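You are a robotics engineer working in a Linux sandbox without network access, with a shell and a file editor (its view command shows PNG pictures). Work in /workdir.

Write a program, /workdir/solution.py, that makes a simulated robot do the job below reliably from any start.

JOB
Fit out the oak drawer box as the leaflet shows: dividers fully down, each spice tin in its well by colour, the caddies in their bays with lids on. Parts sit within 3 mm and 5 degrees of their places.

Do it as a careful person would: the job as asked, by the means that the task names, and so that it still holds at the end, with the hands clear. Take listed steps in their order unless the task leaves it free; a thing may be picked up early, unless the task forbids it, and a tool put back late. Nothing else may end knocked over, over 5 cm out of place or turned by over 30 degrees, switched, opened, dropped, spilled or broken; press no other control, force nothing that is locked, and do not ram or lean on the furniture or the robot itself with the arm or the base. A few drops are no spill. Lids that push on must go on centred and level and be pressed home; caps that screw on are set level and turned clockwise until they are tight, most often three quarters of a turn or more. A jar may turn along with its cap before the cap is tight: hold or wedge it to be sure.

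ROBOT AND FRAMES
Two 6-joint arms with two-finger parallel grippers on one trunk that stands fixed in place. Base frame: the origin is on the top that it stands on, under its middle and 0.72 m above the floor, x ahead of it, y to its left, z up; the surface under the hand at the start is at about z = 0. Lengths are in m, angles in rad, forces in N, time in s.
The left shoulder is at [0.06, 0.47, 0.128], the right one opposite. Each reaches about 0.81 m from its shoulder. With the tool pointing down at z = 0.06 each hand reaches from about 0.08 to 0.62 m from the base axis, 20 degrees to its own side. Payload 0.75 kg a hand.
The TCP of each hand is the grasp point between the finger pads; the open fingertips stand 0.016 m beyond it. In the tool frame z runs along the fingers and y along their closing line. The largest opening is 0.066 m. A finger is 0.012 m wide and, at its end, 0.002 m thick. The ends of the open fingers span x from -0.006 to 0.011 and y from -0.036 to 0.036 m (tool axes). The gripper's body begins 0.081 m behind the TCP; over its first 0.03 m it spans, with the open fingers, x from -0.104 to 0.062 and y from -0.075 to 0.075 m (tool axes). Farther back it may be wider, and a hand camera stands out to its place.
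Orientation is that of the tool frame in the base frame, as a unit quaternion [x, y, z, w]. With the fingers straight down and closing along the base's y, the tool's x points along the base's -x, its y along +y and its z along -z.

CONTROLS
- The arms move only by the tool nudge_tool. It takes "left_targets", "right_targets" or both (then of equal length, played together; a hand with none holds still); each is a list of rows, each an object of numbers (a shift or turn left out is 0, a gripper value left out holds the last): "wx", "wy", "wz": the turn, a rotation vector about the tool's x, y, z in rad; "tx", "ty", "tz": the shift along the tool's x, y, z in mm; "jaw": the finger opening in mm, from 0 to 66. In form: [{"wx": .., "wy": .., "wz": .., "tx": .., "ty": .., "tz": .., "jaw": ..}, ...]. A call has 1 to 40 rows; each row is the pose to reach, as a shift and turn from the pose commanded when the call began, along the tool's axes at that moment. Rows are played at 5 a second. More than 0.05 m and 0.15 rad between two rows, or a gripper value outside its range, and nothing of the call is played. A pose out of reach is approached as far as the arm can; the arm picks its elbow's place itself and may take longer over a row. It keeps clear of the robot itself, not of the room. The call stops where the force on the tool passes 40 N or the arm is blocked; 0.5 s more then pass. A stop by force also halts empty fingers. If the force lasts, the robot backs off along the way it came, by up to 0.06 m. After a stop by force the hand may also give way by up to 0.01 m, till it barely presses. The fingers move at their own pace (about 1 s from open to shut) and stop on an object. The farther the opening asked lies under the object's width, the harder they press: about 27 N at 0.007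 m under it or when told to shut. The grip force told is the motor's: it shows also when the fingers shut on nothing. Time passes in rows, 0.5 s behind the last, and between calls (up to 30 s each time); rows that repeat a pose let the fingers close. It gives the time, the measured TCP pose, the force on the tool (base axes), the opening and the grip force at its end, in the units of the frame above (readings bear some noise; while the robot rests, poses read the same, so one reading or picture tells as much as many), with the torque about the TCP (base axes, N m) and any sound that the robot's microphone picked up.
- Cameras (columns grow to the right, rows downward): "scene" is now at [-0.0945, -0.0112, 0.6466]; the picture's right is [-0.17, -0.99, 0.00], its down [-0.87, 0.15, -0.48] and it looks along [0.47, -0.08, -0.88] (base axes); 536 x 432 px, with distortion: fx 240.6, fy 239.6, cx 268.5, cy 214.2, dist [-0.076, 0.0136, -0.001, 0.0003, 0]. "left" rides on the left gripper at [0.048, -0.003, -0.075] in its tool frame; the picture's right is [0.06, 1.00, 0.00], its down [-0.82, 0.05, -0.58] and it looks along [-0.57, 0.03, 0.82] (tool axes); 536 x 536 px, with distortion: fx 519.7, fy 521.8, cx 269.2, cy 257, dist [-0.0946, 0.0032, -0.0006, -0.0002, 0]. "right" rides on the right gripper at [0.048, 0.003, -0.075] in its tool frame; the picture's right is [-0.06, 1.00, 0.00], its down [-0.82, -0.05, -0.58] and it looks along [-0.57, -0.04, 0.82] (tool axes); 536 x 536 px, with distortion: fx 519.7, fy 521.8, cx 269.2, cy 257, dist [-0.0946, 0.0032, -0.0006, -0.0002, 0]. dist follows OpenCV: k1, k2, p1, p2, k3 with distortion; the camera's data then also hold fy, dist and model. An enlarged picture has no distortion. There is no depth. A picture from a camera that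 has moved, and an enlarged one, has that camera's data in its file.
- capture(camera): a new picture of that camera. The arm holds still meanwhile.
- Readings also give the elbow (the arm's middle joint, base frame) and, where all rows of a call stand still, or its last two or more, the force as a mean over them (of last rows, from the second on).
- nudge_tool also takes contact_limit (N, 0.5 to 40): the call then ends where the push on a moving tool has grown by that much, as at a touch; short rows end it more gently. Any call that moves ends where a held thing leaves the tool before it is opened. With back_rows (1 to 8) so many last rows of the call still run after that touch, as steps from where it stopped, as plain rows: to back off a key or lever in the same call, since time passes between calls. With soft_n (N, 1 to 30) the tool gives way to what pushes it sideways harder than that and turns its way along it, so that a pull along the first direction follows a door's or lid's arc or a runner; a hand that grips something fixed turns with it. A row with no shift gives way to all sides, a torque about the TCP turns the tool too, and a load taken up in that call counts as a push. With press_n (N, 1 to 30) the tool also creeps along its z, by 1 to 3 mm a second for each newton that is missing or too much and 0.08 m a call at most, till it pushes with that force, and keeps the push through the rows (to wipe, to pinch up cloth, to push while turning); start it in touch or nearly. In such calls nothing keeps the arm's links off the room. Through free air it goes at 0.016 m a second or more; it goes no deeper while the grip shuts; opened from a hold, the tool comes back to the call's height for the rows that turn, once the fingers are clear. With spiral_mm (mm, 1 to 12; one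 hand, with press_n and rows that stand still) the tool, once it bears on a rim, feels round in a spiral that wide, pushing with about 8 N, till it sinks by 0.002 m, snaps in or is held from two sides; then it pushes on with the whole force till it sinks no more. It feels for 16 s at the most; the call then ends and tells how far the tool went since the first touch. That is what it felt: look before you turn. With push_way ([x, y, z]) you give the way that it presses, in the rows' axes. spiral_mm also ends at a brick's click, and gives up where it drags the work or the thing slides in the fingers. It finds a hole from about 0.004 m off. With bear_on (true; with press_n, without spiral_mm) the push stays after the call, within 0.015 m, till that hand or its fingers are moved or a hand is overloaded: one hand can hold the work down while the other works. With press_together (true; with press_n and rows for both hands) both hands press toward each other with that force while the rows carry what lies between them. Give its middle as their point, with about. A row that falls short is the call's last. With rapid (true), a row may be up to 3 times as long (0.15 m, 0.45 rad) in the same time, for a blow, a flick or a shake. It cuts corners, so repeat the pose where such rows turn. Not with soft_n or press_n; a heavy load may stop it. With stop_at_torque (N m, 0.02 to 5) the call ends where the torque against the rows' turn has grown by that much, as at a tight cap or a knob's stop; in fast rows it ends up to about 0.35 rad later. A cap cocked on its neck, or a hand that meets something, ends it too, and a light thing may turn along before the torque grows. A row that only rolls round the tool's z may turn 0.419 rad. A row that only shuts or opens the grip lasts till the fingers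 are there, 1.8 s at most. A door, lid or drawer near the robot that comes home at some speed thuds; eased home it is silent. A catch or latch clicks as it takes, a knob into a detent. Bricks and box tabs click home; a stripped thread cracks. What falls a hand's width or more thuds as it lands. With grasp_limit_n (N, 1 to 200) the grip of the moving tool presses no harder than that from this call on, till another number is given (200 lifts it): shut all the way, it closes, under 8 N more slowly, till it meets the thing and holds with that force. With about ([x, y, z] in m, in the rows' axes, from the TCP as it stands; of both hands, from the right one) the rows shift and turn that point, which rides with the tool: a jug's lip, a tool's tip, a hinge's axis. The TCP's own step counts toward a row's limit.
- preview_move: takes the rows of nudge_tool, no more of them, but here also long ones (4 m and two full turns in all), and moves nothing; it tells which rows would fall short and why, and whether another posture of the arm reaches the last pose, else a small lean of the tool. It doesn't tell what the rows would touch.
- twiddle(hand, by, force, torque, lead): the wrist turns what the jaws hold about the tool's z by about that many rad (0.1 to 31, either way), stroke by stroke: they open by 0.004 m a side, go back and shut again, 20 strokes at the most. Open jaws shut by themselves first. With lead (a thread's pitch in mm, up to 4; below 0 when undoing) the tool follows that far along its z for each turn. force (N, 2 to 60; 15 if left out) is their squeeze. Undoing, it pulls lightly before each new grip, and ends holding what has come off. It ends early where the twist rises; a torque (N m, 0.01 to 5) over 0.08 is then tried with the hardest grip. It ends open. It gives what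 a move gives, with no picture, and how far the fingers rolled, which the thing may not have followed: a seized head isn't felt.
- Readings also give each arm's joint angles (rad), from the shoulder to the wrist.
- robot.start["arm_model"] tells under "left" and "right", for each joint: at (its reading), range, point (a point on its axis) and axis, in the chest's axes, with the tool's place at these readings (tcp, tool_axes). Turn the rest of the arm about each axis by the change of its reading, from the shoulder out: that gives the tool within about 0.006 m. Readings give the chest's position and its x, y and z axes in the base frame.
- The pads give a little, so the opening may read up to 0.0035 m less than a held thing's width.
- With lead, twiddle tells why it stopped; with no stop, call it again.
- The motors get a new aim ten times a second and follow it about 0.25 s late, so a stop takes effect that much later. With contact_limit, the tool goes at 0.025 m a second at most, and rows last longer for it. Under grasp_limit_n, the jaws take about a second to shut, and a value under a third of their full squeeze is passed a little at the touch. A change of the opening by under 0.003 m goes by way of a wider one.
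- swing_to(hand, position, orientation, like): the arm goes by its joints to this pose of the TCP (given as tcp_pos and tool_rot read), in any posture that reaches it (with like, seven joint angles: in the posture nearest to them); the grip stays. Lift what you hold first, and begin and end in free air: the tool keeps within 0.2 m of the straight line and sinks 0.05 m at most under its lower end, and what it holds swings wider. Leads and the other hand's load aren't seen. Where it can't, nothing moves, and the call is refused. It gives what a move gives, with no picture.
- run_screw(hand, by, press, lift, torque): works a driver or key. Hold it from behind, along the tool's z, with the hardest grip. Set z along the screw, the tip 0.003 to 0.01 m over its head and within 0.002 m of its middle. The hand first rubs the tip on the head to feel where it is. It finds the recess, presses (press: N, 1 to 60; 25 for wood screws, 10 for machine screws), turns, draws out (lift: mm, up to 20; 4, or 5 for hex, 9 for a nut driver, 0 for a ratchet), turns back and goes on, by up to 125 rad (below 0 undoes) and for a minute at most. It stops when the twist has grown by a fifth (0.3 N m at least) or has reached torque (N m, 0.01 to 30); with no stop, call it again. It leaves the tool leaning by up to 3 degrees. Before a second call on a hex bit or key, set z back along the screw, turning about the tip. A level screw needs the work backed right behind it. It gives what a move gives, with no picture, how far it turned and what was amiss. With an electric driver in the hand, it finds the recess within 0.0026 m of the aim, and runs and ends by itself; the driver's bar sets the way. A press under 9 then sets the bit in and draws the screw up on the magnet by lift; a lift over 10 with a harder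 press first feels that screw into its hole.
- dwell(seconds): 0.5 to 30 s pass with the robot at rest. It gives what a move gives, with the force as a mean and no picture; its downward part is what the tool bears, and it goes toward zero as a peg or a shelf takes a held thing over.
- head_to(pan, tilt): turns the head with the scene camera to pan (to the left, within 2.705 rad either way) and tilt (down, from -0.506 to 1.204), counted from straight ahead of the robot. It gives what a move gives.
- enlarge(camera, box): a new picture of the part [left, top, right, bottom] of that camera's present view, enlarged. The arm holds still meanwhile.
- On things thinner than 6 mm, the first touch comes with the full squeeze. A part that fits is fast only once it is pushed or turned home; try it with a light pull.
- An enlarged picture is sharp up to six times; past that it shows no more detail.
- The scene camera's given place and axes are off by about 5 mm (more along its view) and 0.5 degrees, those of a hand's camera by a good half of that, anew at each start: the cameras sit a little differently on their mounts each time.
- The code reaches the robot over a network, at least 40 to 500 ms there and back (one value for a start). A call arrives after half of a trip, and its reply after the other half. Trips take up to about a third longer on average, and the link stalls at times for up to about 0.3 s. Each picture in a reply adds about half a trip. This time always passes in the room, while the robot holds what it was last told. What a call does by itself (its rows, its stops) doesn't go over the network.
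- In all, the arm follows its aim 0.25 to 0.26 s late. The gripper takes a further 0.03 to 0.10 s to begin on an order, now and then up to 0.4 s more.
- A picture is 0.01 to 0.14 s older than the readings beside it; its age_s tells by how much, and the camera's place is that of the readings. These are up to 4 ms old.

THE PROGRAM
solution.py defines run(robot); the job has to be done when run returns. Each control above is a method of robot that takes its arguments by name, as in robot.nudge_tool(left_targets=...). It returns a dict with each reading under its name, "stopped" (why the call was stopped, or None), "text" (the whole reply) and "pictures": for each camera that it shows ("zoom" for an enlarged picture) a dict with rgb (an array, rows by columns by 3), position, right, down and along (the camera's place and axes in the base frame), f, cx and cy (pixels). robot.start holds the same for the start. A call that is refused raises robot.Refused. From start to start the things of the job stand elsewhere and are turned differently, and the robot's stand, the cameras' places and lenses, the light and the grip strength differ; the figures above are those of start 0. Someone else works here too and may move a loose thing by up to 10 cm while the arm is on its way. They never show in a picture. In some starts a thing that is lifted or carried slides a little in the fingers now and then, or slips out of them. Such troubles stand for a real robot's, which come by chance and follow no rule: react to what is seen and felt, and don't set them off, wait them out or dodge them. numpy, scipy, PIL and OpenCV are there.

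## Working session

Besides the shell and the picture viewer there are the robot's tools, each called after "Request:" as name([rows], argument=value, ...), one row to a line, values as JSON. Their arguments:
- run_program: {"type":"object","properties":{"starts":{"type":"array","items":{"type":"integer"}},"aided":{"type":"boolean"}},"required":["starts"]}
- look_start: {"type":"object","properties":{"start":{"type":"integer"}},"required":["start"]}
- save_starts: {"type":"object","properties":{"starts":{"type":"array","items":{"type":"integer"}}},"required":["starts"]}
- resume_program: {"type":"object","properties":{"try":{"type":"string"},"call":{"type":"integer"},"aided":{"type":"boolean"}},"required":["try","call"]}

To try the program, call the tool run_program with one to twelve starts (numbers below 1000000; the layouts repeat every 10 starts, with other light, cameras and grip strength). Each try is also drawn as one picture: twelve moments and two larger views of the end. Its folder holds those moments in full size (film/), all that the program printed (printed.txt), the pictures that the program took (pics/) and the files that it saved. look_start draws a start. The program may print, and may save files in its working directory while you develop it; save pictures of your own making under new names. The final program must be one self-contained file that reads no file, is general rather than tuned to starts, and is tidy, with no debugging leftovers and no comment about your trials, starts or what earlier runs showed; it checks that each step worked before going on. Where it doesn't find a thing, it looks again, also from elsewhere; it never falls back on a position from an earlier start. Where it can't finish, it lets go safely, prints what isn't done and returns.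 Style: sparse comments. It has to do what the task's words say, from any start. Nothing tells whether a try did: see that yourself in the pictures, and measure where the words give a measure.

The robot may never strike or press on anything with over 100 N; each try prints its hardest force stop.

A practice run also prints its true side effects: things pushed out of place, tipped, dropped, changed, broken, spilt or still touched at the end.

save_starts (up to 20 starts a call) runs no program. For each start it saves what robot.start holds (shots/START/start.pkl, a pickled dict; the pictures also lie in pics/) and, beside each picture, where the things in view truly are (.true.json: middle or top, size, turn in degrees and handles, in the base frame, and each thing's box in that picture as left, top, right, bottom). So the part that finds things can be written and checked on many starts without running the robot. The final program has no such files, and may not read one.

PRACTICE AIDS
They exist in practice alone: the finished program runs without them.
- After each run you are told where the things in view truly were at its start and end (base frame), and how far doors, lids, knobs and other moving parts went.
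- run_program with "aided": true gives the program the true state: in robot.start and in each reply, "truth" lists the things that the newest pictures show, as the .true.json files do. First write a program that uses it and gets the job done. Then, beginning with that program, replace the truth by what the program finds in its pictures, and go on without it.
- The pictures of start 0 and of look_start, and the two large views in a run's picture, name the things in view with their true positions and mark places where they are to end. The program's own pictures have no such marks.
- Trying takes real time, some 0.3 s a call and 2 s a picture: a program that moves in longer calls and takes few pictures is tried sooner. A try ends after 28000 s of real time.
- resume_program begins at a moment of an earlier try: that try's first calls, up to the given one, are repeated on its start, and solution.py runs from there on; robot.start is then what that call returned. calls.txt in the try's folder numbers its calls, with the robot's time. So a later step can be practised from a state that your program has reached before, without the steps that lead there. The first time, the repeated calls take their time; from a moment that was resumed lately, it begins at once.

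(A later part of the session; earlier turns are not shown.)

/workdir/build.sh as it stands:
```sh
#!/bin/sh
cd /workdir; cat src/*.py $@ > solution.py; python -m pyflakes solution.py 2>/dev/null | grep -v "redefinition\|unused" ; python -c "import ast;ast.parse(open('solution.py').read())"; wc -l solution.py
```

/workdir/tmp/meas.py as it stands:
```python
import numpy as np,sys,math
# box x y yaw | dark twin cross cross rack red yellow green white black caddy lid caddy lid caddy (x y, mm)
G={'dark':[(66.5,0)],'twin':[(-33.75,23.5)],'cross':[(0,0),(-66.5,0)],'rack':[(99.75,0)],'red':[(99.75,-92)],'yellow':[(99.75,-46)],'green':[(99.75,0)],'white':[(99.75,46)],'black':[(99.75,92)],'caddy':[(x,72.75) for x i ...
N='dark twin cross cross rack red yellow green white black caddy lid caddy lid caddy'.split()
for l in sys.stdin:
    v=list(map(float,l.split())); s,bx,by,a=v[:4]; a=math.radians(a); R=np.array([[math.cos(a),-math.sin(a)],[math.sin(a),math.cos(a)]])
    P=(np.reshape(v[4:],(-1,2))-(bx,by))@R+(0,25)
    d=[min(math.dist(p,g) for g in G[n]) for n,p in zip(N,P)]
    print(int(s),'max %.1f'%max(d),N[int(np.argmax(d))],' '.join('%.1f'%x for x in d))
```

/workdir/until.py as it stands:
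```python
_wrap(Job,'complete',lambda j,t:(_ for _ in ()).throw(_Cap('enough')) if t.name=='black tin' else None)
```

```bash
cd /workdir && cat tmp/meas2.py; head -3 tmp/end035.txt; ls runs/040_start533 runs/040_start533/pics | head -30; cat tmp/ends.py; cat tmp/t81.out | tail -n +15
```

```text
src=open('tmp/meas.py').read(); exec(src[:src.index('for l in')])
D=[]
for l in sys.stdin:
    v=list(map(float,l.split())); s,bx,by,a=v[:4]; a=math.radians(a); R=np.array([[math.cos(a),-math.sin(a)],[math.sin(a),math.cos(a)]])
    P=(np.reshape(v[4:],(-1,2))-(bx,by))@R+(0,25)
    D.append([p-min(G[n],key=lambda g:math.dist(p,g)) for n,p in zip(N,P)])
D=np.array(D)
for i,n in enumerate(N): print(n,D[:,i].mean(0).round(1),D[:,i].std(0).round(1))
print('tin-rack',np.linalg.norm(D[:,5:10]-D[:,4:5],axis=2).max(1).round(1))
420 354 -122 -89 330 -189 351 -88 329 -122 328 -55 331 -221 239 -224 285 -222 331 -222 377 -221 422 -221 403 -153 401 -21 401 -21 402 -86 402 -86
421 271 -119 -96 239 -182 273 -86 246 -117 253 -51 236 -215 144 -206 190 -209 236 -216 281 -221 327 -226 330 -24 330 -24 322 -92 323 -92 315 -157
422 306 -14 -87 285 -81 302 20 280 -16 276 51 287 -113 196 -119 241 -117 286 -114 333 -112 378 -108 356 -45 347 90 347 89 352 23 351 22
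runs/040_start533:
calls.txt
film
film.png
pics
printed.txt
solution.py

runs/040_start533/pics:
000_left.json
000_left.png
000_right.json
000_right.png
000_scene.json
000_scene.png
005_scene.json
005_scene.png
006_zoom.json
006_zoom.png
007_zoom.json
007_zoom.png
008_zoom.json
008_zoom.png
009_zoom.json
009_zoom.png
010_zoom.json
010_zoom.png
012_zoom.json
012_zoom.png
013_zoom.json
import cv2,numpy as np,glob,sys,json
o=[]
for r in sorted(glob.glob(f'runs/{sys.argv[1]}_*')):
    fs=[f for f in sorted(glob.glob(r+'/pics/*zoom.png'),key=lambda f:int(f.split('/')[-1].split('_')[0]))[-4:] if json.load(open(f[:-4]+'.json'))['position'][2]>.55]
    im=cv2.resize(cv2.imread(fs[-1]),(400,322)); im=np.clip(im*(110/im.mean()),0,255).astype(np.uint8); cv2.putText(im,r.split('start')[1],(3,18),0,.7,(0,255,255),2); o.append(im)
o+=[0*o[0]]*(-len(o)%4)
cv2.imwrite('tmp/a.png',np.vstack([np.hstack(o[i:i+4]) for i in range(0,len(o),4)]))
31 [ 328. -148.] 89  52s
32 [329.  14.] -5 black tin:S 30s
33 [262. -16.] 86 rack: FAIL no way to grip it [ 342. -234.] NOTDONE; yellow tin:S; red tin:S 34s
34 [ 308. -116.] -86  40s
35 [ 270. -135.] -168  45s
36 [ 328. -119.] -3  48s
37 [ 292. -101.] 5  31s
38 [ 353. -151.] 3  54s
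39 [283.  18.] -99  26s
40 [329. -97.] -11  39s
41 [ 345. -129.] 99  59s
42 [353.  -5.] 177 red tin:S 40s
43 [286. -37.] -83  44s
44 [ 276. -112.] 102  76s
45 [ 319. -110.] -172  85s
46 [ 338. -119.] 3  65s
47 [346. -97.] -8  47s
48 [ 325. -101.] 95  61s
49 [326. -37.] -87  53s
50 [ 284. -113.] -168  66s
51 [ 339. -137.] -7  49s
52 [315.  14.] -13 black tin:S 36s
53 [270. -22.] -169  43s
54 [ 269. -136.] 92  50s
55 [309. -90.] -97  35s
56 [ 296. -115.] -177  48s
57 [ 333. -111.] 178  44s
58 [ 345. -145.] 172  62s
59 [279. -28.] 87 red tin:S 44s
60 [ 346. -119.] -167  56s
61 [303. -90.] 5  42s
62 [347.   6.] -180 red tin:S 33s
63 [289. -37.] -93  27s
64 [ 316. -121.] 88  41s
65 [354. -99.] -7  34s
66 [307. -99.] 93  37s
67 [ 320. -102.] -5  26s
68 [ 358. -111.] 3  35s
69 [304. -37.] -179  24s
```

```bash
cd /workdir && cat > tmp/end040.txt <<'EOF'
530 354 -122 -89 329 -189 352 -88 329 -122 328 -56 330 -223 239 -224 284 -224 331 -223 376 -221 423 -221 401 -87 401 -22 401 -22 402 -155 402 -154
531 364 -103 -93 336 -169 363 -70 338 -102 342 -36 333 -203 242 -198 288 -202 334 -203 380 -204 426 -206 417 -5 412 -71 412 -71 416 -5 409 -137
532 306 -14 -87 284 -82 302 20 280 -15 277 51 287 -114 195 -120 241 -117 287 -114 333 -112 379 -109 355 -45 352 23 348 89 348 88 352 23
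533 342 -33 -92 315 -98 342 1 317 -32 320 34 315 -131 223 -127 268 -128 315 -132 360 -132 406 -134 389 -67 390 -67 391 -1 393 67 394 66
534 314 -133 -1 380 -160 280 -135 313 -159 247 -157 414 -161 412 -252 413 -207 415 -161 415 -115 416 -68 281 -85 350 -86 216 -83 282 -84 350 -86
535 302 -105 -170 232 -92 335 -97 364 -68 298 -80 200 -97 184 -7 193 -52 200 -96 207 -143 216 -188 278 -157 410 -134 410 -134 343 -145 343 -145
536 265 -120 -90 240 -186 264 -86 240 -120 240 -54 241 -220 149 -219 195 -219 240 -220 286 -220 332 -220 314 -152 314 -21 314 -21 314 -86 313 -87
537 337 -98 -92 309 -164 337 -65 312 -97 315 -31 307 -196 217 -193 262 -195 308 -197 354 -198 400 -200 384 -132 390 0 387 -66 384 -133 390 0
538 349 -122 174 285 -90 383 -124 418 -104 351 -97 253 -88 261 3 257 -41 254 -87 247 -133 243 -179 311 -167 444 -179 378 -173 378 -172 444 -179
539 282 -8 -77 273 -78 272 24 242 51 257 -13 281 -109 192 -131 237 -120 281 -109 326 -99 371 -88 304 100 336 -28 337 -28 319 37 320 37
EOF
python tmp/meas.py < tmp/end040.txt; python tmp/meas2.py < tmp/end040.txt; python tmp/ends.py 040; grep -n "" runs/040_start533/calls.txt | sed -n '205,260p' | cut -c1-110
```

```text
530 max 1.3 yellow 1.2 0.3 0.4 0.2 1.1 0.3 1.3 0.9 0.8 0.5 0.9 1.1 1.1 0.7 0.5
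531 max 3.1 yellow 1.0 1.5 1.1 0.9 1.9 1.5 3.1 1.7 0.4 0.3 0.9 1.9 1.9 1.3 1.9
532 max 1.4 black 0.6 0.8 1.1 0.6 1.2 0.7 0.8 1.2 1.0 1.4 0.5 1.3 1.0 0.5 1.3
533 max 2.3 yellow 0.7 0.4 0.1 0.7 1.7 2.1 2.3 1.5 1.5 1.2 1.0 1.7 0.5 2.0 1.3
534 max 2.1 green 0.8 1.1 1.2 0.2 1.4 0.4 1.4 2.1 1.5 1.1 0.7 1.9 1.0 0.8 1.9
535 max 1.8 green 0.2 0.7 1.2 0.5 0.9 0.6 1.6 1.8 0.4 0.7 0.9 1.6 1.6 1.3 1.3
536 max 1.8 caddy 0.5 0.6 0.0 0.5 1.0 1.2 1.2 0.2 0.2 0.2 1.8 1.5 1.5 1.5 0.4
537 max 1.8 lid 0.8 0.8 0.1 0.7 1.7 0.7 0.6 0.6 0.7 0.5 1.0 1.8 1.2 0.5 1.8
538 max 2.1 red 0.5 0.3 0.3 0.6 1.4 2.1 0.2 1.6 0.8 0.8 1.0 1.2 0.9 1.3 1.2
539 max 2.8 lid 0.6 1.1 0.7 0.9 2.0 1.6 2.1 2.0 1.8 2.5 2.1 1.7 1.9 2.8 2.1
dark [ 0.1 -0.2] [0.4 0.5]
twin [ 0.  -0.4] [0.4 0.6]
cross [-0.2 -0.5] [0.3 0.4]
cross [ 0.1 -0.1] [0.4 0.4]
rack [-0.2  0.1] [1.  1.1]
red [-0.1  0.7] [0.8 0.7]
yellow [-0.1  0.2] [1.4 0.9]
green [-0.   0.1] [1.1 0.9]
white [-0.1  0.1] [0.7 0.7]
black [-0.3  0.4] [0.8 0.6]
caddy [-0.6 -0.1] [0.4 0.9]
lid [-0.4  0.3] [1.1 1. ]
caddy [-0.5  0.3] [0.9 0.9]
lid [-0.6 -0.4] [0.9 0.9]
caddy [-0.5 -0.1] [1.1 0.9]
tin-rack [1.2 2.1 1.2 1.7 1.1 1.2 1.  2.  1.7 1.5]
205:205 454.2 s nudge_tool
206:206 454.8 s enlarge
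207:207 455.6 s enlarge
208:208 456.5 s enlarge
209:209 458.4 s capture
210:210 464.0 s nudge_tool
211:211 465.2 s swing_to
212:212 465.7 s capture
213:213 469.0 s nudge_tool
214:214 471.6 s nudge_tool
215:215 473.5 s nudge_tool
216:216 478.3 s nudge_tool
217:217 479.6 s swing_to
218:218 480.2 s capture
219:219 481.0 s enlarge
220:220 481.7 s enlarge
221:221 485.5 s nudge_tool
222:222 489.6 s nudge_tool
223:223 491.9 s nudge_tool
224:224 493.7 s nudge_tool
225:225 495.7 s nudge_tool
226:226 498.3 s nudge_tool
227:227 498.9 s capture
228:228 499.7 s enlarge
229:229 500.4 s enlarge
230:230 505.2 s nudge_tool
231:231 505.9 s capture
232:232 506.6 s enlarge
233:233 507.6 s enlarge
234:234 519.2 s nudge_tool
235:235 519.8 s capture
236:236 520.5 s enlarge
237:237 521.3 s enlarge
238:238 524.9 s nudge_tool
239:239 525.5 s capture
240:240 526.3 s enlarge
241:241 527.2 s enlarge
242:242 537.7 s nudge_tool
243:243 539.4 s nudge_tool
244:244 547.7 s nudge_tool
245:245 549.4 s nudge_tool
246:246 550.1 s enlarge
247:247 550.8 s enlarge
248:248 551.7 s enlarge
249:249 555.3 s enlarge
250:250 556.1 s enlarge
251:251 556.9 s enlarge
252:252 557.6 s enlarge
253:253 559.9 s enlarge
254:254 560.6 s enlarge
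255:255 561.6 s enlarge
256:256 562.4 s enlarge
257:257 563.3 s enlarge
258:258 564.1 s enlarge
259:259 565.0 s enlarge
260:260 565.9 s enlarge
```

View /workdir/tmp/a.png

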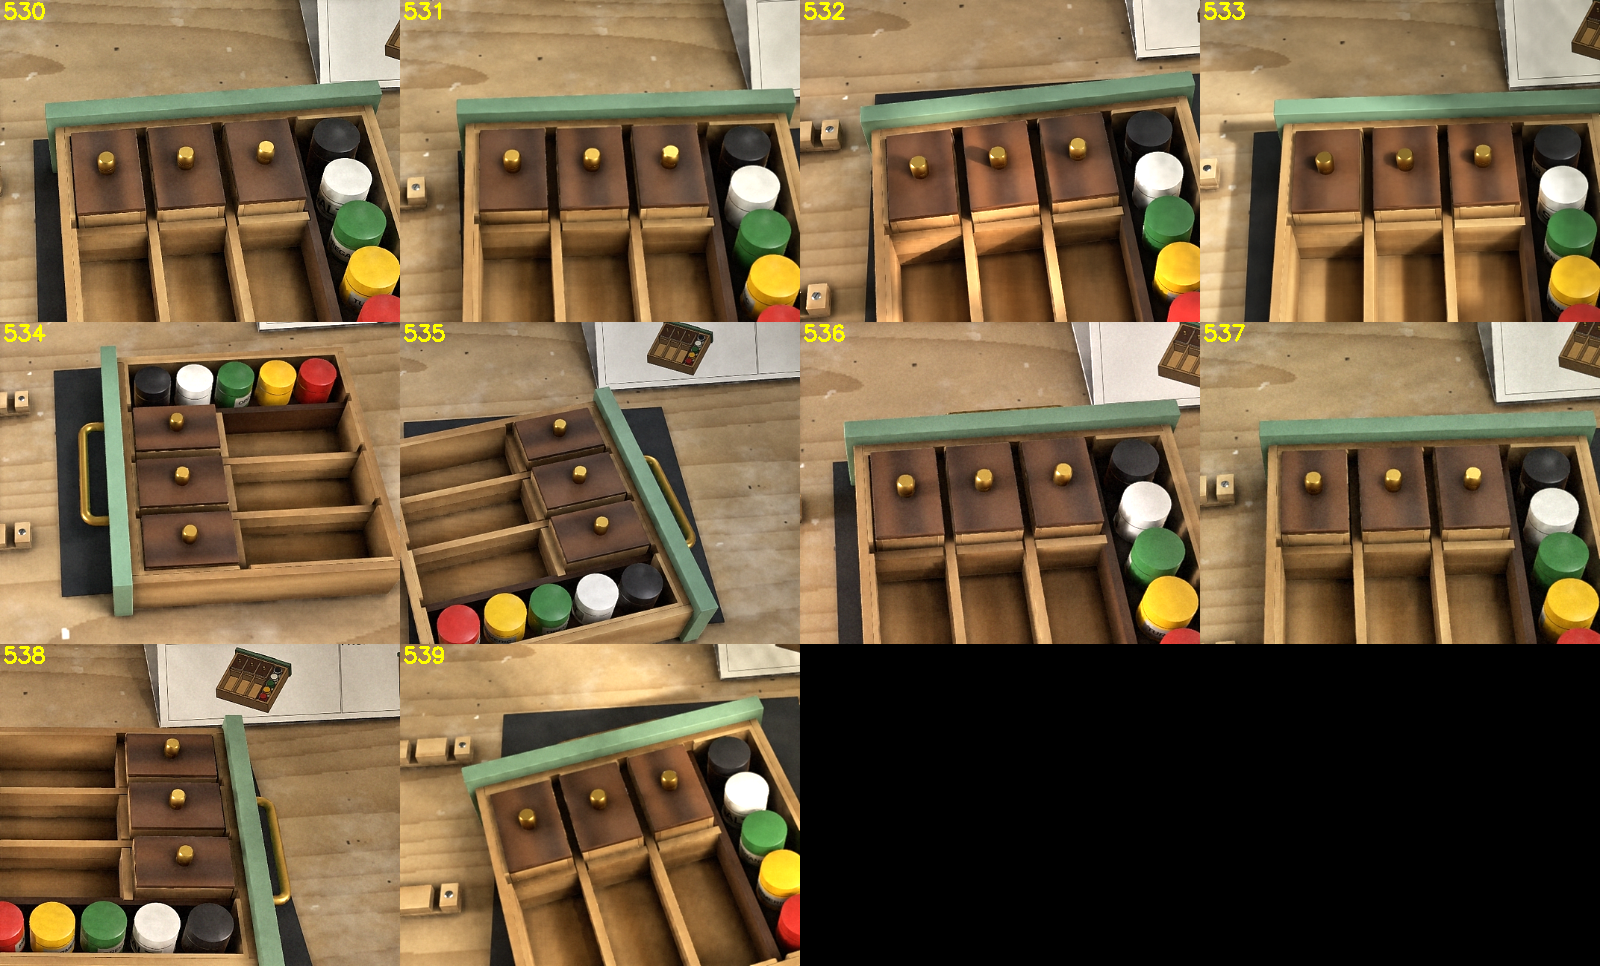

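```bash
cd /workdir && (grep ^531 tmp/end040.txt | sed 's/ -93 / -92.55 /'; grep ^539 tmp/end040.txt | sed 's/ -77 / -76.6 /') | python tmp/meas.py; cat mont.py; grep -n "" runs/040_start533/calls.txt | sed -n '260,330p' | cut -d: -f2 | awk '{printf "%s:%s:%s  ",$1,$2,substr($4,1,3)}'; ls runs/040_start533/pics | grep png | awk -F_ '$1>=218 && $1<=320' | tr '\n' ' '
```

```text
531 max 2.6 yellow 0.7 1.3 1.0 0.5 2.2 0.9 2.6 1.6 0.7 0.6 1.0 1.5 1.5 0.5 1.8
539 max 2.4 lid 0.5 0.9 0.3 1.0 1.8 1.3 1.8 1.8 1.3 1.7 1.3 1.3 1.5 2.4 1.8
import sys
from PIL import Image, ImageDraw
def mont(files,out,cols=2,scale=1.0,label=True):
    ims=[Image.open(f).convert('RGB') if isinstance(f,str) else Image.fromarray(f) for f in files]
    w=int(max(i.width for i in ims)*scale); h=int(max(i.height for i in ims)*scale)
    rows=(len(ims)+cols-1)//cols
    W=Image.new('RGB',(w*cols,h*rows))
    for k,im in enumerate(ims):
        im=im.resize((int(im.width*scale),int(im.height*scale)),Image.LANCZOS)
        if label and isinstance(files[k],str): ImageDraw.Draw(im).text((3,3),files[k].split('/')[-1],fill=(255,255,0))
        W.paste(im,((k%cols)*w,(k//cols)*h))
    W.save(out)
if __name__=='__main__':
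    mont(sys.argv[4:],sys.argv[1],int(sys.argv[2]),float(sys.argv[3]))
260:565.9:enl  261:566.7:enl  262:567.4:enl  263:568.2:cap  264:570.7:enl  265:571.5:enl  266:572.4:enl  267:581.2:enl  268:582.0:enl  269:582.8:enl  270:590.4:enl  271:591.2:enl  272:591.9:enl  273:600.4:enl  274:601.2:enl  275:602.1:enl  276:611.0:enl  277:611.8:enl  278:612.5:enl  279:614.4:cap  280:621.5:nud  281:622.9:swi  282:623.5:cap  283:624.5:enl  284:628.5:nud  285:630.9:nud  286:633.1:nud  287:637.0:nud  288:638.2:swi  289:638.9:cap  290:639.7:enl  291:640.5:enl  292:643.8:nud  293:645.6:nud  294:647.5:nud  295:651.5:nud  296:653.7:nud  297:655.6:nud  298:657.4:nud  299:660.2:nud  300:660.8:cap  301:661.8:enl  302:662.5:enl  303:666.6:nud  304:667.1:cap  305:667.9:enl  306:668.6:enl  307:678.9:nud  308:680.8:nud  309:681.3:cap  310:682.1:enl  311:683.0:enl  312:695.1:nud  313:695.6:cap  314:696.5:enl  315:697.3:enl  316:699.6:nud  317:701.1:nud  318:709.4:nud  319:711.1:nud  320:711.6:enl  321:712.3:enl  322:713.2:enl  323:716.9:enl  324:717.6:enl  325:718.4:enl  326:719.3:enl  327:721.4:enl  328:722.2:enl  329:723.0:enl  330:723.8:enl  220_left.png 221_zoom.png 222_zoom.png 226_left.png 227_zoom.png 228_zoom.png 233_left.png 234_zoom.png 235_zoom.png 241_zoom.png 242_zoom.png 243_zoom.png 244_scene.png 247_right.png 253_right.png 254_zoom.png 255_zoom.png 263_right.png 264_zoom.png 265_zoom.png 267_right.png 268_zoom.png 269_zoom.png 272_right.png 273_zoom.png 274_zoom.png 276_right.png 277_zoom.png 278_zoom.png 284_zoom.png 285_zoom.png 286_zoom.png 287_zoom.png 288_zoom.png 289_zoom.png 290_zoom.png 291_zoom.png 292_zoom.png 293_zoom.png 294_zoom.png 295_zoom.png 296_zoom.png 297_zoom.png 298_zoom.png 299_zoom.png 300_zoom.png 301_scene.png 302_zoom.png 303_zoom.png 304_zoom.png 305_zoom.png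 306_zoom.png 307_zoom.png 308_zoom.png 309_zoom.png 310_zoom.png 311_zoom.png 313_zoom.png 314_zoom.png 315_zoom.png 316_zoom.png 317_zoom.png 318_scene.png 
```

```bash
cd /workdir && ls runs/040_start533/pics | grep png | awk -F_ '$1>=318 && $1<=420' | tr '\n' ' '; cd runs/040_start533/pics; python /workdir/mont.py /workdir/tmp/a.png 4 0.72 276_right.png 277_zoom.png 278_zoom.png 284_zoom.png 285_zoom.png 286_zoom.png 315_zoom.png 316_zoom.png
```

```text
318_scene.png 321_right.png 322_zoom.png 328_right.png 329_zoom.png 330_zoom.png 340_right.png 341_zoom.png 342_zoom.png 344_right.png 345_zoom.png 346_zoom.png 349_right.png 350_zoom.png 352_zoom.png 354_right.png 355_zoom.png 356_zoom.png 361_zoom.png 362_zoom.png 363_zoom.png 364_zoom.png 365_zoom.png 366_zoom.png 368_zoom.png 369_zoom.png 370_zoom.png 371_zoom.png 372_zoom.png 373_zoom.png 374_zoom.png 375_zoom.png 376_zoom.png 377_zoom.png 378_zoom.png 379_scene.png 380_zoom.png 381_zoom.png 382_zoom.png 383_zoom.png 384_zoom.png 385_zoom.png 386_zoom.png 387_zoom.png 388_zoom.png 389_zoom.png 390_zoom.png 391_zoom.png 392_zoom.png 394_zoom.png 395_zoom.png 396_scene.png 399_right.png 400_zoom.png 406_right.png 407_zoom.png 408_zoom.png 417_right.png 418_zoom.png 419_zoom.png 
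```

View /workdir/tmp/a.png

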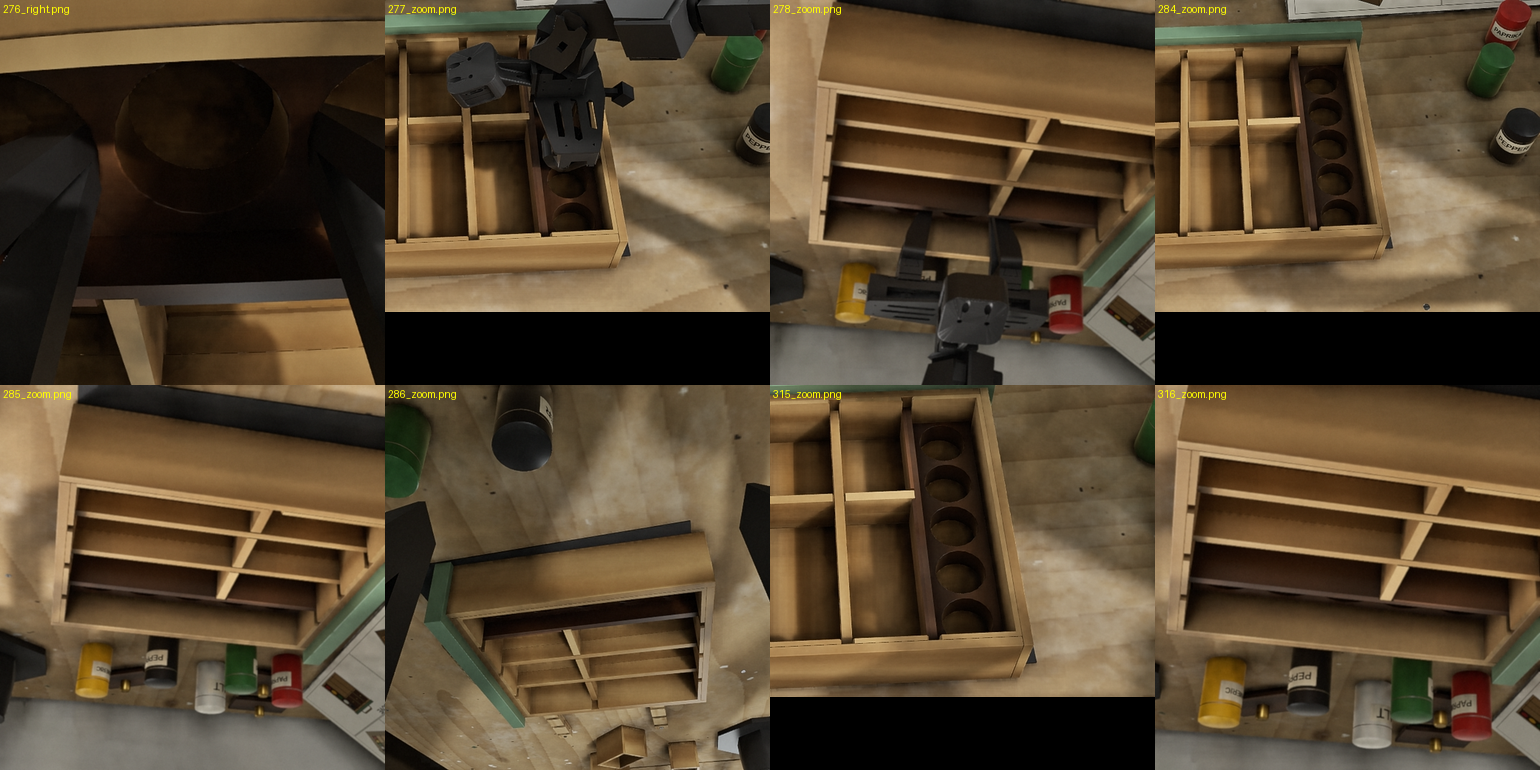

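```bash
cd /workdir && ./build.sh hooks.py until.py
```

```text
2674 solution.py
```

Request:
run_program(starts=[533,539], aided=true)

```text
start 533: the program ran to its end; ended at 633 s after 276 calls; force stops 0; side effects: none; picture: runs/041_start533/film.png
truly, at the start (base frame, m): oak drawer box middle [0.342, -0.033, 0.039], turned -92.0 degrees; dark grooved divider middle [0.355, 0.195, 0.026], turned -90.0 degrees; twin slot divider middle [0.355, 0.235, 0.026], turned 0.0 degrees; cross divider middle [0.355, 0.315, 0.026], turned -90.0 degrees; cross divider middle [0.355, 0.275, 0.026], turned -90.0 degrees; dark spice rack middle [0.342, -0.234, 0.011], turned -90.0 degrees; red paprika tin middle [0.477, -0.386, 0.03], turned -110.0 degrees; yellow turmeric tin middle [0.228, -0.407, 0.03], turned 117.0 degrees; green oregano tin middle [0.407, -0.343, 0.03], turned 69.0 degrees; white salt tin middle [0.385, -0.441, 0.03], turned 127.0 degrees; black pepper tin middle [0.309, -0.345, 0.03], turned -121.0 degrees; oak caddy middle [0.349, 0.39, 0.027], turned 136.0 degrees; caddy lid middle [0.466, -0.478, 0.013], turned 168.0 degrees; oak caddy middle [0.235, 0.512, 0.027], turned 178.0 degrees; caddy lid middle [0.484, -0.584, 0.013], turned 87.0 degrees; oak caddy middle [0.393, 0.529, 0.027], turned -166.0 degrees
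truly, at the end (base frame, m): oak drawer box middle [0.342, -0.033, 0.039], turned -92.0 degrees; dark grooved divider middle [0.315, -0.098, 0.03], turned -92.0 degrees; twin slot divider middle [0.342, 0.001, 0.03], turned -92.0 degrees; cross divider middle [0.317, -0.032, 0.03], turned -92.0 degrees; cross divider middle [0.319, 0.034, 0.03], turned -92.0 degrees; dark spice rack middle [0.315, -0.132, 0.021], turned -92.0 degrees; red paprika tin middle [0.477, -0.386, 0.03], turned -110.0 degrees; yellow turmeric tin middle [0.228, -0.407, 0.03], turned 117.0 degrees; green oregano tin middle [0.407, -0.343, 0.03], turned 69.0 degrees; white salt tin middle [0.385, -0.441, 0.03], turned 127.0 degrees; black pepper tin middle [0.309, -0.345, 0.03], turned -121.0 degrees; oak caddy middle [0.349, 0.39, 0.027], turned 136.0 degrees; caddy lid middle [0.466, -0.478, 0.013], turned 168.0 degrees; oak caddy middle [0.235, 0.512, 0.027], turned 178.0 degrees; caddy lid middle [0.484, -0.584, 0.013], turned 87.0 degrees; oak caddy middle [0.393, 0.529, 0.027], turned -166.0 degrees
cross divider 1: stopped in row 8 (left hand): the held thing left the tool
None)
<run_path>._Cap: enough

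real 648 robot 630 pics 131 calls 276

start 539: the program ran to its end; ended at 462 s after 235 calls; force stops 0; side effects: none; picture: runs/041_start539/film.png
truly, at the start (base frame, m): oak drawer box middle [0.282, -0.008, 0.039], turned -77.0 degrees; dark grooved divider middle [0.355, 0.195, 0.026], turned -90.0 degrees; twin slot divider middle [0.355, 0.235, 0.026], turned 0.0 degrees; cross divider middle [0.355, 0.315, 0.026], turned -90.0 degrees; cross divider middle [0.355, 0.275, 0.026], turned -90.0 degrees; dark spice rack middle [0.231, -0.243, 0.011], turned -87.0 degrees; red paprika tin middle [0.427, -0.317, 0.03], turned 14.0 degrees; yellow turmeric tin middle [0.221, -0.328, 0.03], turned 180.0 degrees; green oregano tin middle [0.359, -0.364, 0.03], turned -95.0 degrees; white salt tin middle [0.259, -0.402, 0.03], turned -87.0 degrees; black pepper tin middle [0.281, -0.329, 0.03], turned -92.0 degrees; oak caddy middle [0.479, 0.551, 0.027], turned 1.0 degrees; caddy lid middle [0.466, -0.419, 0.013], turned -89.0 degrees; oak caddy middle [0.559, -0.024, 0.027], turned -46.0 degrees; caddy lid middle [0.343, -0.547, 0.013], turned -137.0 degrees; oak caddy middle [0.251, 0.524, 0.027], turned 177.0 degrees
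truly, at the end (base frame, m): oak drawer box middle [0.282, -0.008, 0.039], turned -77.0 degrees; dark grooved divider middle [0.273, -0.078, 0.03], turned -76.0 degrees; twin slot divider middle [0.273, 0.024, 0.03], turned -77.0 degrees; cross divider middle [0.242, 0.05, 0.03], turned -77.0 degrees; cross divider middle [0.257, -0.014, 0.03], turned -76.0 degrees; dark spice rack middle [0.28, -0.11, 0.021], turned -76.0 degrees; red paprika tin middle [0.427, -0.317, 0.03], turned 14.0 degrees; yellow turmeric tin middle [0.221, -0.328, 0.03], turned 180.0 degrees; green oregano tin middle [0.359, -0.364, 0.03], turned -95.0 degrees; white salt tin middle [0.259, -0.402, 0.03], turned -87.0 degrees; black pepper tin middle [0.281, -0.329, 0.03], turned -92.0 degrees; oak caddy middle [0.479, 0.551, 0.027], turned 1.0 degrees; caddy lid middle [0.466, -0.419, 0.013], turned -89.0 degrees; oak caddy middle [0.559, -0.024, 0.027], turned -46.0 degrees; caddy lid middle [0.343, -0.547, 0.013], turned -137.0 degrees; oak caddy middle [0.251, 0.524, 0.027], turned 177.0 degrees
None)
<run_path>._Cap: enough

real 490 robot 460 pics 104 calls 235
```

```bash
cd /workdir && ./build.sh && for d in runs/041_*; do echo $d; sed -n '/PLAN rack/,$p' $d/log.txt | grep -v -i " move \|grip " | cut -c1-330; done
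```

```text
2564 solution.py
runs/041_start533
 235 PLAN rack R(0,0,6|-0)   cost 1.0 0.0s real 525 robot 529
 239    fit 77 rack(-0.4 0.1 0.1)(0.0 0.0 0.1)[375:95 q66] right(-0.4 0.1 0.1)(0.1 0.1 -0.1) black(0.0 0.0 0.0)(0.0 0.0 0.0)[0:0 q0] green(0.0 0.0 0.0)(0.0 0.0 0.0)[0:0 q0] red t(0.0 0.0 0.0)(0.0 0.0 0.0)[0:0 q0] 0.2s
 247    fit 78 right(0.4 0.1 0.3)(-0.1 0.2 0.1) left(-0.1 -0.1 0.3)(0.0 -0.0 0.0) rack(1.1 0.0 -0.3)(0.2 -0.1 0.1)[321:93 134:94 222:91 q61] box(0.0 -0.0)(0.0)[15:100 236:95 349:91 q62] 1.2s
 247   MEAS off(-2.2 4.2 73.5)(2.3 -0.1 -0.1) est-true(0.8 -0.6 -0.5)
 250   STAGE 54 0 rack (0.0 0.0) ok off(-3.2 -1.6 47.4)(0.7 -0.0 0.1) 
 257    fit 79 right(-0.1 0.4 -0.0)(0.1 0.0 0.1) left(-0.0 -0.1 -0.2)(-0.0 0.0 0.0) rack(-0.2 -0.0 0.2)(-0.1 -0.2 -0.1)[281:78 127:92 175:91 q62] box(0.0 -0.2)(-0.0)[66:100 223:97 394:93 q68] 0.6s
 257   MEAS off(0.9 0.4 34.0)(-0.0 0.5 0.0) est-true(-0.1 -0.1 0.0)
 257   STAGE 40 0 rack (0.0 0.0) ok off(0.9 0.4 34.0)(-0.0 0.5 0.0) 
 261    fit 80 right(-0.2 -0.4 0.2)(-0.4 0.0 -0.0) left(-0.0 0.2 -0.3)(-0.0 -0.0 -0.0) rack(0.1 -0.1 0.2)(0.1 0.1 0.1)[172:87 47:70 62:50 q44] box(0.0 0.1)(0.0)[47:100 282:98 450:94 q69] 0.8s
 261    fit 81 right(-0.2 -0.3 0.2)(-0.4 0.0 -0.0) left(-0.0 0.2 -0.3)(-0.0 -0.0 -0.0) rack(0.1 -0.1 0.2)(0.1 0.2 0.2)[176:89 42:69 65:51 q44] box(0.0 0.1)(0.0)[47:100 282:98 450:94 q69] 1.6s
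 261   SEARCH rack 63 (310 -130 21) q0.39
 261    fit 82 rack(-0.0 -0.0 0.0)(0.1 0.0 0.1)[168:86 42:76 q47] 0.0s
 261    fit 83 right(-0.2 -0.4 0.3)(-0.4 0.0 -0.0) left(-0.0 0.2 -0.3)(-0.0 -0.0 -0.0) rack(-0.1 -0.1 0.2)(0.2 -0.1 0.2)[172:90 41:73 63:51 q46] box(0.0 0.1)(0.0)[47:100 282:98 451:94 q69] 1.4s
 261   MEAS off(-0.1 1.3 -0.1)(0.2 -0.6 -0.2) est-true(0.6 -0.2 -0.1)
 261   STAGE 0 0,0 ok
 265    fit 84 right(0.0 0.2 0.2)(-0.1 -0.0 -0.0) left(-0.0 0.0 -0.1)(-0.0 0.0 -0.0) rack(-0.2 -0.0 -0.0)(0.0 -0.3 -0.1)[208:85 60:73 65:46 q42] box(-0.2 0.1)(-0.0)[48:100 277:98 451:96 q69] 0.6s
 265    fit 85 right(0.0 0.2 0.2)(-0.1 -0.0 -0.0) left(-0.0 0.0 -0.1)(-0.0 0.0 -0.0) rack(-0.2 -0.0 -0.0)(-0.0 -0.2 -0.1)[207:86 60:77 64:47 q42] box(-0.2 0.1)(-0.0)[48:100 277:98 452:95 q69] 1.6s
 265   SEARCH rack 63 (309 -131 21) q0.36
 265    fit 86 rack(-0.2 -0.0 0.0)(0.2 -0.6 -0.1)[199:82 58:71 q43] 0.0s
 265    fit 87 right(0.0 0.2 0.2)(-0.1 -0.0 -0.0) left(-0.0 0.0 -0.1)(-0.0 0.0 -0.0) rack(-0.3 -0.0 0.1)(0.1 -0.7 -0.2)[207:85 60:75 64:45 q42] box(-0.2 0.1)(-0.0)[48:100 277:97 452:95 q69] 1.1s
 265   MEAS off(-0.5 1.1 0.4)(0.1 0.2 0.2) est-true(0.4 -0.3 0.4)
 269    fit 88 right(0.1 -0.3 -0.0)(-0.0 0.0 -0.0) left(0.0 -0.0 -0.0)(-0.0 -0.0 -0.0) rack(-0.0 0.1 0.1)(-0.2 -0.3 0.2)[195:91 60:85 65:63 q47] box(0.1 -0.0)(-0.0)[48:100 285:95 452:93 q68] 0.7s
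 269    fit 89 right(0.1 -0.3 -0.0)(-0.0 0.0 -0.0) left(0.0 -0.1 -0.0)(0.0 -0.0 0.0) rack(-0.0 0.0 0.1)(-0.2 -0.3 0.2)[191:93 59:85 67:70 q49] box(0.1 -0.0)(-0.0)[48:100 286:96 447:94 q69] 1.6s
 269   SEARCH rack 63 (309 -131 21) q0.40
 269    fit 90 rack(0.0 -0.0 -0.0)(0.0 0.3 -0.1)[197:89 58:79 q47] 0.0s
 269    fit 91 right(0.1 -0.3 -0.0)(-0.0 0.0 -0.0) left(0.0 -0.1 -0.0)(0.0 -0.0 0.0) rack(-0.1 0.0 0.1)(-0.0 0.0 0.0)[195:88 60:83 67:67 q47] box(0.1 -0.0)(-0.0)[48:100 286:96 448:93 q68] 1.1s
 269   MEAS off(0.4 0.5 -0.0)(-0.0 0.2 -0.2) est-true(1.3 0.1 -0.0)
 276    fit 92 rack(0.5 1.1 0.0)(0.0 0.0 -0.1)[160:92 76:55 55:95 q57] box(-0.1 0.1)(-0.0)[389:96 475:95 428:92 q67] left(0.1 0.0 0.1)(0.0 -0.0 -0.0) right(-0.0 -0.1 0.1)(0.2 -0.0 0.0) 0.6s
 276    fit 93 rack(-0.3 0.4 -0.6)(0.1 -0.5 0.2)[138:91 74:59 55:93 q58] box(-0.1 0.0)(-0.0)[389:96 475:95 427:92 q67] left(0.1 0.0 0.1)(0.0 -0.0 -0.0) right(-0.1 -0.1 0.1)(0.2 -0.1 0.0) 0.6s
 276   CHECK rack True off(0.5 1.1 0.0)(0.0 0.0 -0.1) est-true(0.3 -0.4 0.0)
 276 Traceback (most recent call last):
  File "solution.py", line 2668, in run
    try: _run(_Rec(robot))
         ~~~~^^^^^^^^^^^^^
  File "solution.py", line 2559, in run
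    job.fit_out()
    ~~~~~~~~~~~^^
  File "solution.py", line 2533, in fit_out
    self.complete(thing)
    ~~~~~~~~~~~~~^^^^^^^
  File "solution.py", line 2602, in f
    x=before(self,*a,**k) if before else None
      ~~~~~~^^^^^^^^^^^^^
  File "solution.py", line 2674, in <lambda>
    _wrap(Job,'complete',lambda j,t:(_ for _ in ()).throw(_Cap('enough')) if t.name=='black tin' else None)
                                    ~~~~~~~~~~~~~~~~~~~~~^^^^^^^^^^^^^^^^
  File "solution.py", line 2674, in <genexpr>
    _wrap(Job,'complete',lambda j,t:(_ for _ in ()).throw(_Cap('enough')) if t.name=='black tin' else None)
<run_path>._Cap: enough

runs/041_start539
 200 PLAN rack R(0,0,6|-0)   cost 1.0 0.0s real 399 robot 381
 204    fit 47 rack(-0.3 -0.4 0.0)(0.0 0.0 0.0)[386:93 q58] right(0.1 -0.5 -1.3)(0.3 0.0 0.0) yello(0.0 0.0 0.0)(0.0 0.0 0.0)[0:0 q0] black(0.0 0.0 0.0)(0.0 0.0 0.0)[0:0 q0] white(0.0 0.0 0.0)(0.0 0.0 0.0)[0:0 q0] 0.2s
 213    fit 48 right(0.7 0.5 1.3)(-0.3 0.0 0.0) left(0.1 -0.0 0.2)(0.0 0.0 0.0) rack(1.0 0.0 0.6)(-0.1 -0.7 0.2)[298:87 140:94 222:94 q62] box(0.1 0.0)(0.0)[15:80 251:88 399:91 q61] 1.1s
 213   MEAS off(-3.4 3.3 74.0)(2.0 0.4 -0.0) est-true(-0.2 -0.8 -0.0)
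 215   STAGE 54 0 rack (0.0 0.0) ok off(-1.7 -1.0 46.7)(0.5 -0.0 -0.3) 
 220    fit 49 right(-0.2 0.3 -0.3)(0.0 0.1 -0.1) left(0.2 -0.1 -0.2)(-0.0 0.0 -0.0) rack(-0.0 0.0 0.0)(0.0 0.2 -0.1)[281:72 132:88 172:88 q56] box(-0.0 0.1)(0.0)[49:100 239:95 462:92 q68] 1.0s
 220   MEAS off(1.1 0.4 34.0)(-0.0 -0.1 -0.0) est-true(-0.3 -0.2 -0.0)
 220   STAGE 40 0 rack (0.0 0.0) ok off(1.1 0.4 34.0)(-0.0 -0.1 -0.0) 
 224    fit 50 right(-0.5 -0.2 0.5)(0.1 0.0 0.0) left(-0.0 0.1 -0.3)(-0.1 -0.0 -0.0) rack(-0.2 -0.0 0.3)(-0.0 -0.4 0.3)[215:80 53:77 67:72 q43] box(-0.1 -0.0)(-0.0)[42:100 289:98 534:92 q69] 1.2s
 224    fit 51 right(-0.5 -0.2 0.5)(0.1 0.0 0.0) left(-0.0 0.1 -0.3)(-0.1 -0.0 -0.0) rack(-0.1 -0.0 0.3)(-0.0 -0.3 0.3)[215:79 55:76 65:68 q43] box(-0.1 -0.0)(-0.0)[42:100 292:97 534:92 q69] 2.0s
 224   SEARCH rack 63 (279 -113 22) q0.37
 224    fit 52 rack(-0.2 0.0 0.2)(-0.3 -0.2 -0.1)[188:74 52:52 q44] 0.0s
 224    fit 53 right(-0.5 -0.4 0.7)(-0.1 -0.1 0.0) left(-0.0 0.1 -0.4)(-0.1 -0.0 -0.0) rack(-1.3 -0.1 0.6)(-0.6 -2.0 -0.1)[188:78 54:69 70:69 q45] box(-0.1 -0.0)(-0.0)[42:100 292:97 533:92 q69] 1.5s
 224   MEAS off(-1.7 0.1 0.0)(-0.0 0.7 -0.1) est-true(0.0 -1.2 0.0)
 224   STAGE 0 0,0 ok
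 228    fit 54 right(0.1 -0.0 0.2)(0.0 -0.0 -0.0) left(0.1 0.0 -0.2)(-0.0 0.0 0.0) rack(0.1 0.0 -0.0)(-0.1 0.2 -0.0)[215:84 60:70 67:76 q44] box(-0.0 -0.0)(-0.0)[43:100 289:97 534:93 q69] 1.3s
 228    fit 55 right(0.2 -0.0 0.2)(0.0 -0.0 -0.0) left(0.1 0.0 -0.2)(-0.0 -0.0 0.0) rack(0.1 0.0 -0.1)(-0.0 0.4 -0.1)[216:85 60:65 67:76 q43] box(-0.0 0.0)(-0.0)[43:100 289:96 534:93 q69] 2.0s
 228   SEARCH rack 63 (278 -114 22) q0.37
 228    fit 56 rack(-0.0 0.0 -0.0)(0.0 -0.1 0.0)[189:70 58:57 q45] 0.0s
 228    fit 57 right(0.2 -0.2 0.3)(-0.1 -0.1 -0.0) left(0.1 0.0 -0.2)(-0.0 0.0 0.0) rack(-1.4 -0.2 0.9)(1.3 -2.2 0.3)[186:71 52:63 70:73 q44] box(0.0 -0.0)(0.0)[43:100 288:96 534:93 q69] 1.5s
 228   MEAS off(-0.7 -0.6 0.4)(-0.1 -0.2 -0.1) est-true(0.1 -0.6 -0.6)
 235    fit 58 rack(-1.8 -0.1 0.0)(0.0 0.0 -0.0)[151:79 72:79 58:59 q52] box(-0.0 -0.0)(-0.0)[384:91 544:91 464:88 q62] left(-0.1 0.0 0.0)(-0.0 0.0 -0.0) right(-0.2 -0.2 0.1)(-0.1 0.0 0.0) 0.6s
 235    fit 59 rack(-0.8 0.3 -1.5)(0.0 -0.3 0.1)[120:78 73:81 59:66 q51] box(-0.0 -0.0)(0.0)[384:91 542:91 464:88 q62] left(-0.1 -0.0 0.1)(0.0 0.0 0.0) right(-0.2 -0.2 0.1)(-0.1 0.0 -0.0) 0.6s
 235   CHECK rack True off(-1.8 -0.1 0.0)(0.0 0.0 -0.0) est-true(-1.0 -0.2 0.0)
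 235 Traceback (most recent call last):
  File "solution.py", line 2668, in run
    try: _run(_Rec(robot))
         ~~~~^^^^^^^^^^^^^
  File "solution.py", line 2559, in run
    job.fit_out()
    ~~~~~~~~~~~^^
  File "solution.py", line 2533, in fit_out
    self.complete(thing)
    ~~~~~~~~~~~~~^^^^^^^
  File "solution.py", line 2602, in f
    x=before(self,*a,**k) if before else None
      ~~~~~~^^^^^^^^^^^^^
  File "solution.py", line 2674, in <lambda>
    _wrap(Job,'complete',lambda j,t:(_ for _ in ()).throw(_Cap('enough')) if t.name=='black tin' else None)
                                    ~~~~~~~~~~~~~~~~~~~~~^^^^^^^^^^^^^^^^
  File "solution.py", line 2674, in <genexpr>
    _wrap(Job,'complete',lambda j,t:(_ for _ in ()).throw(_Cap('enough')) if t.name=='black tin' else None)
<run_path>._Cap: enough
```

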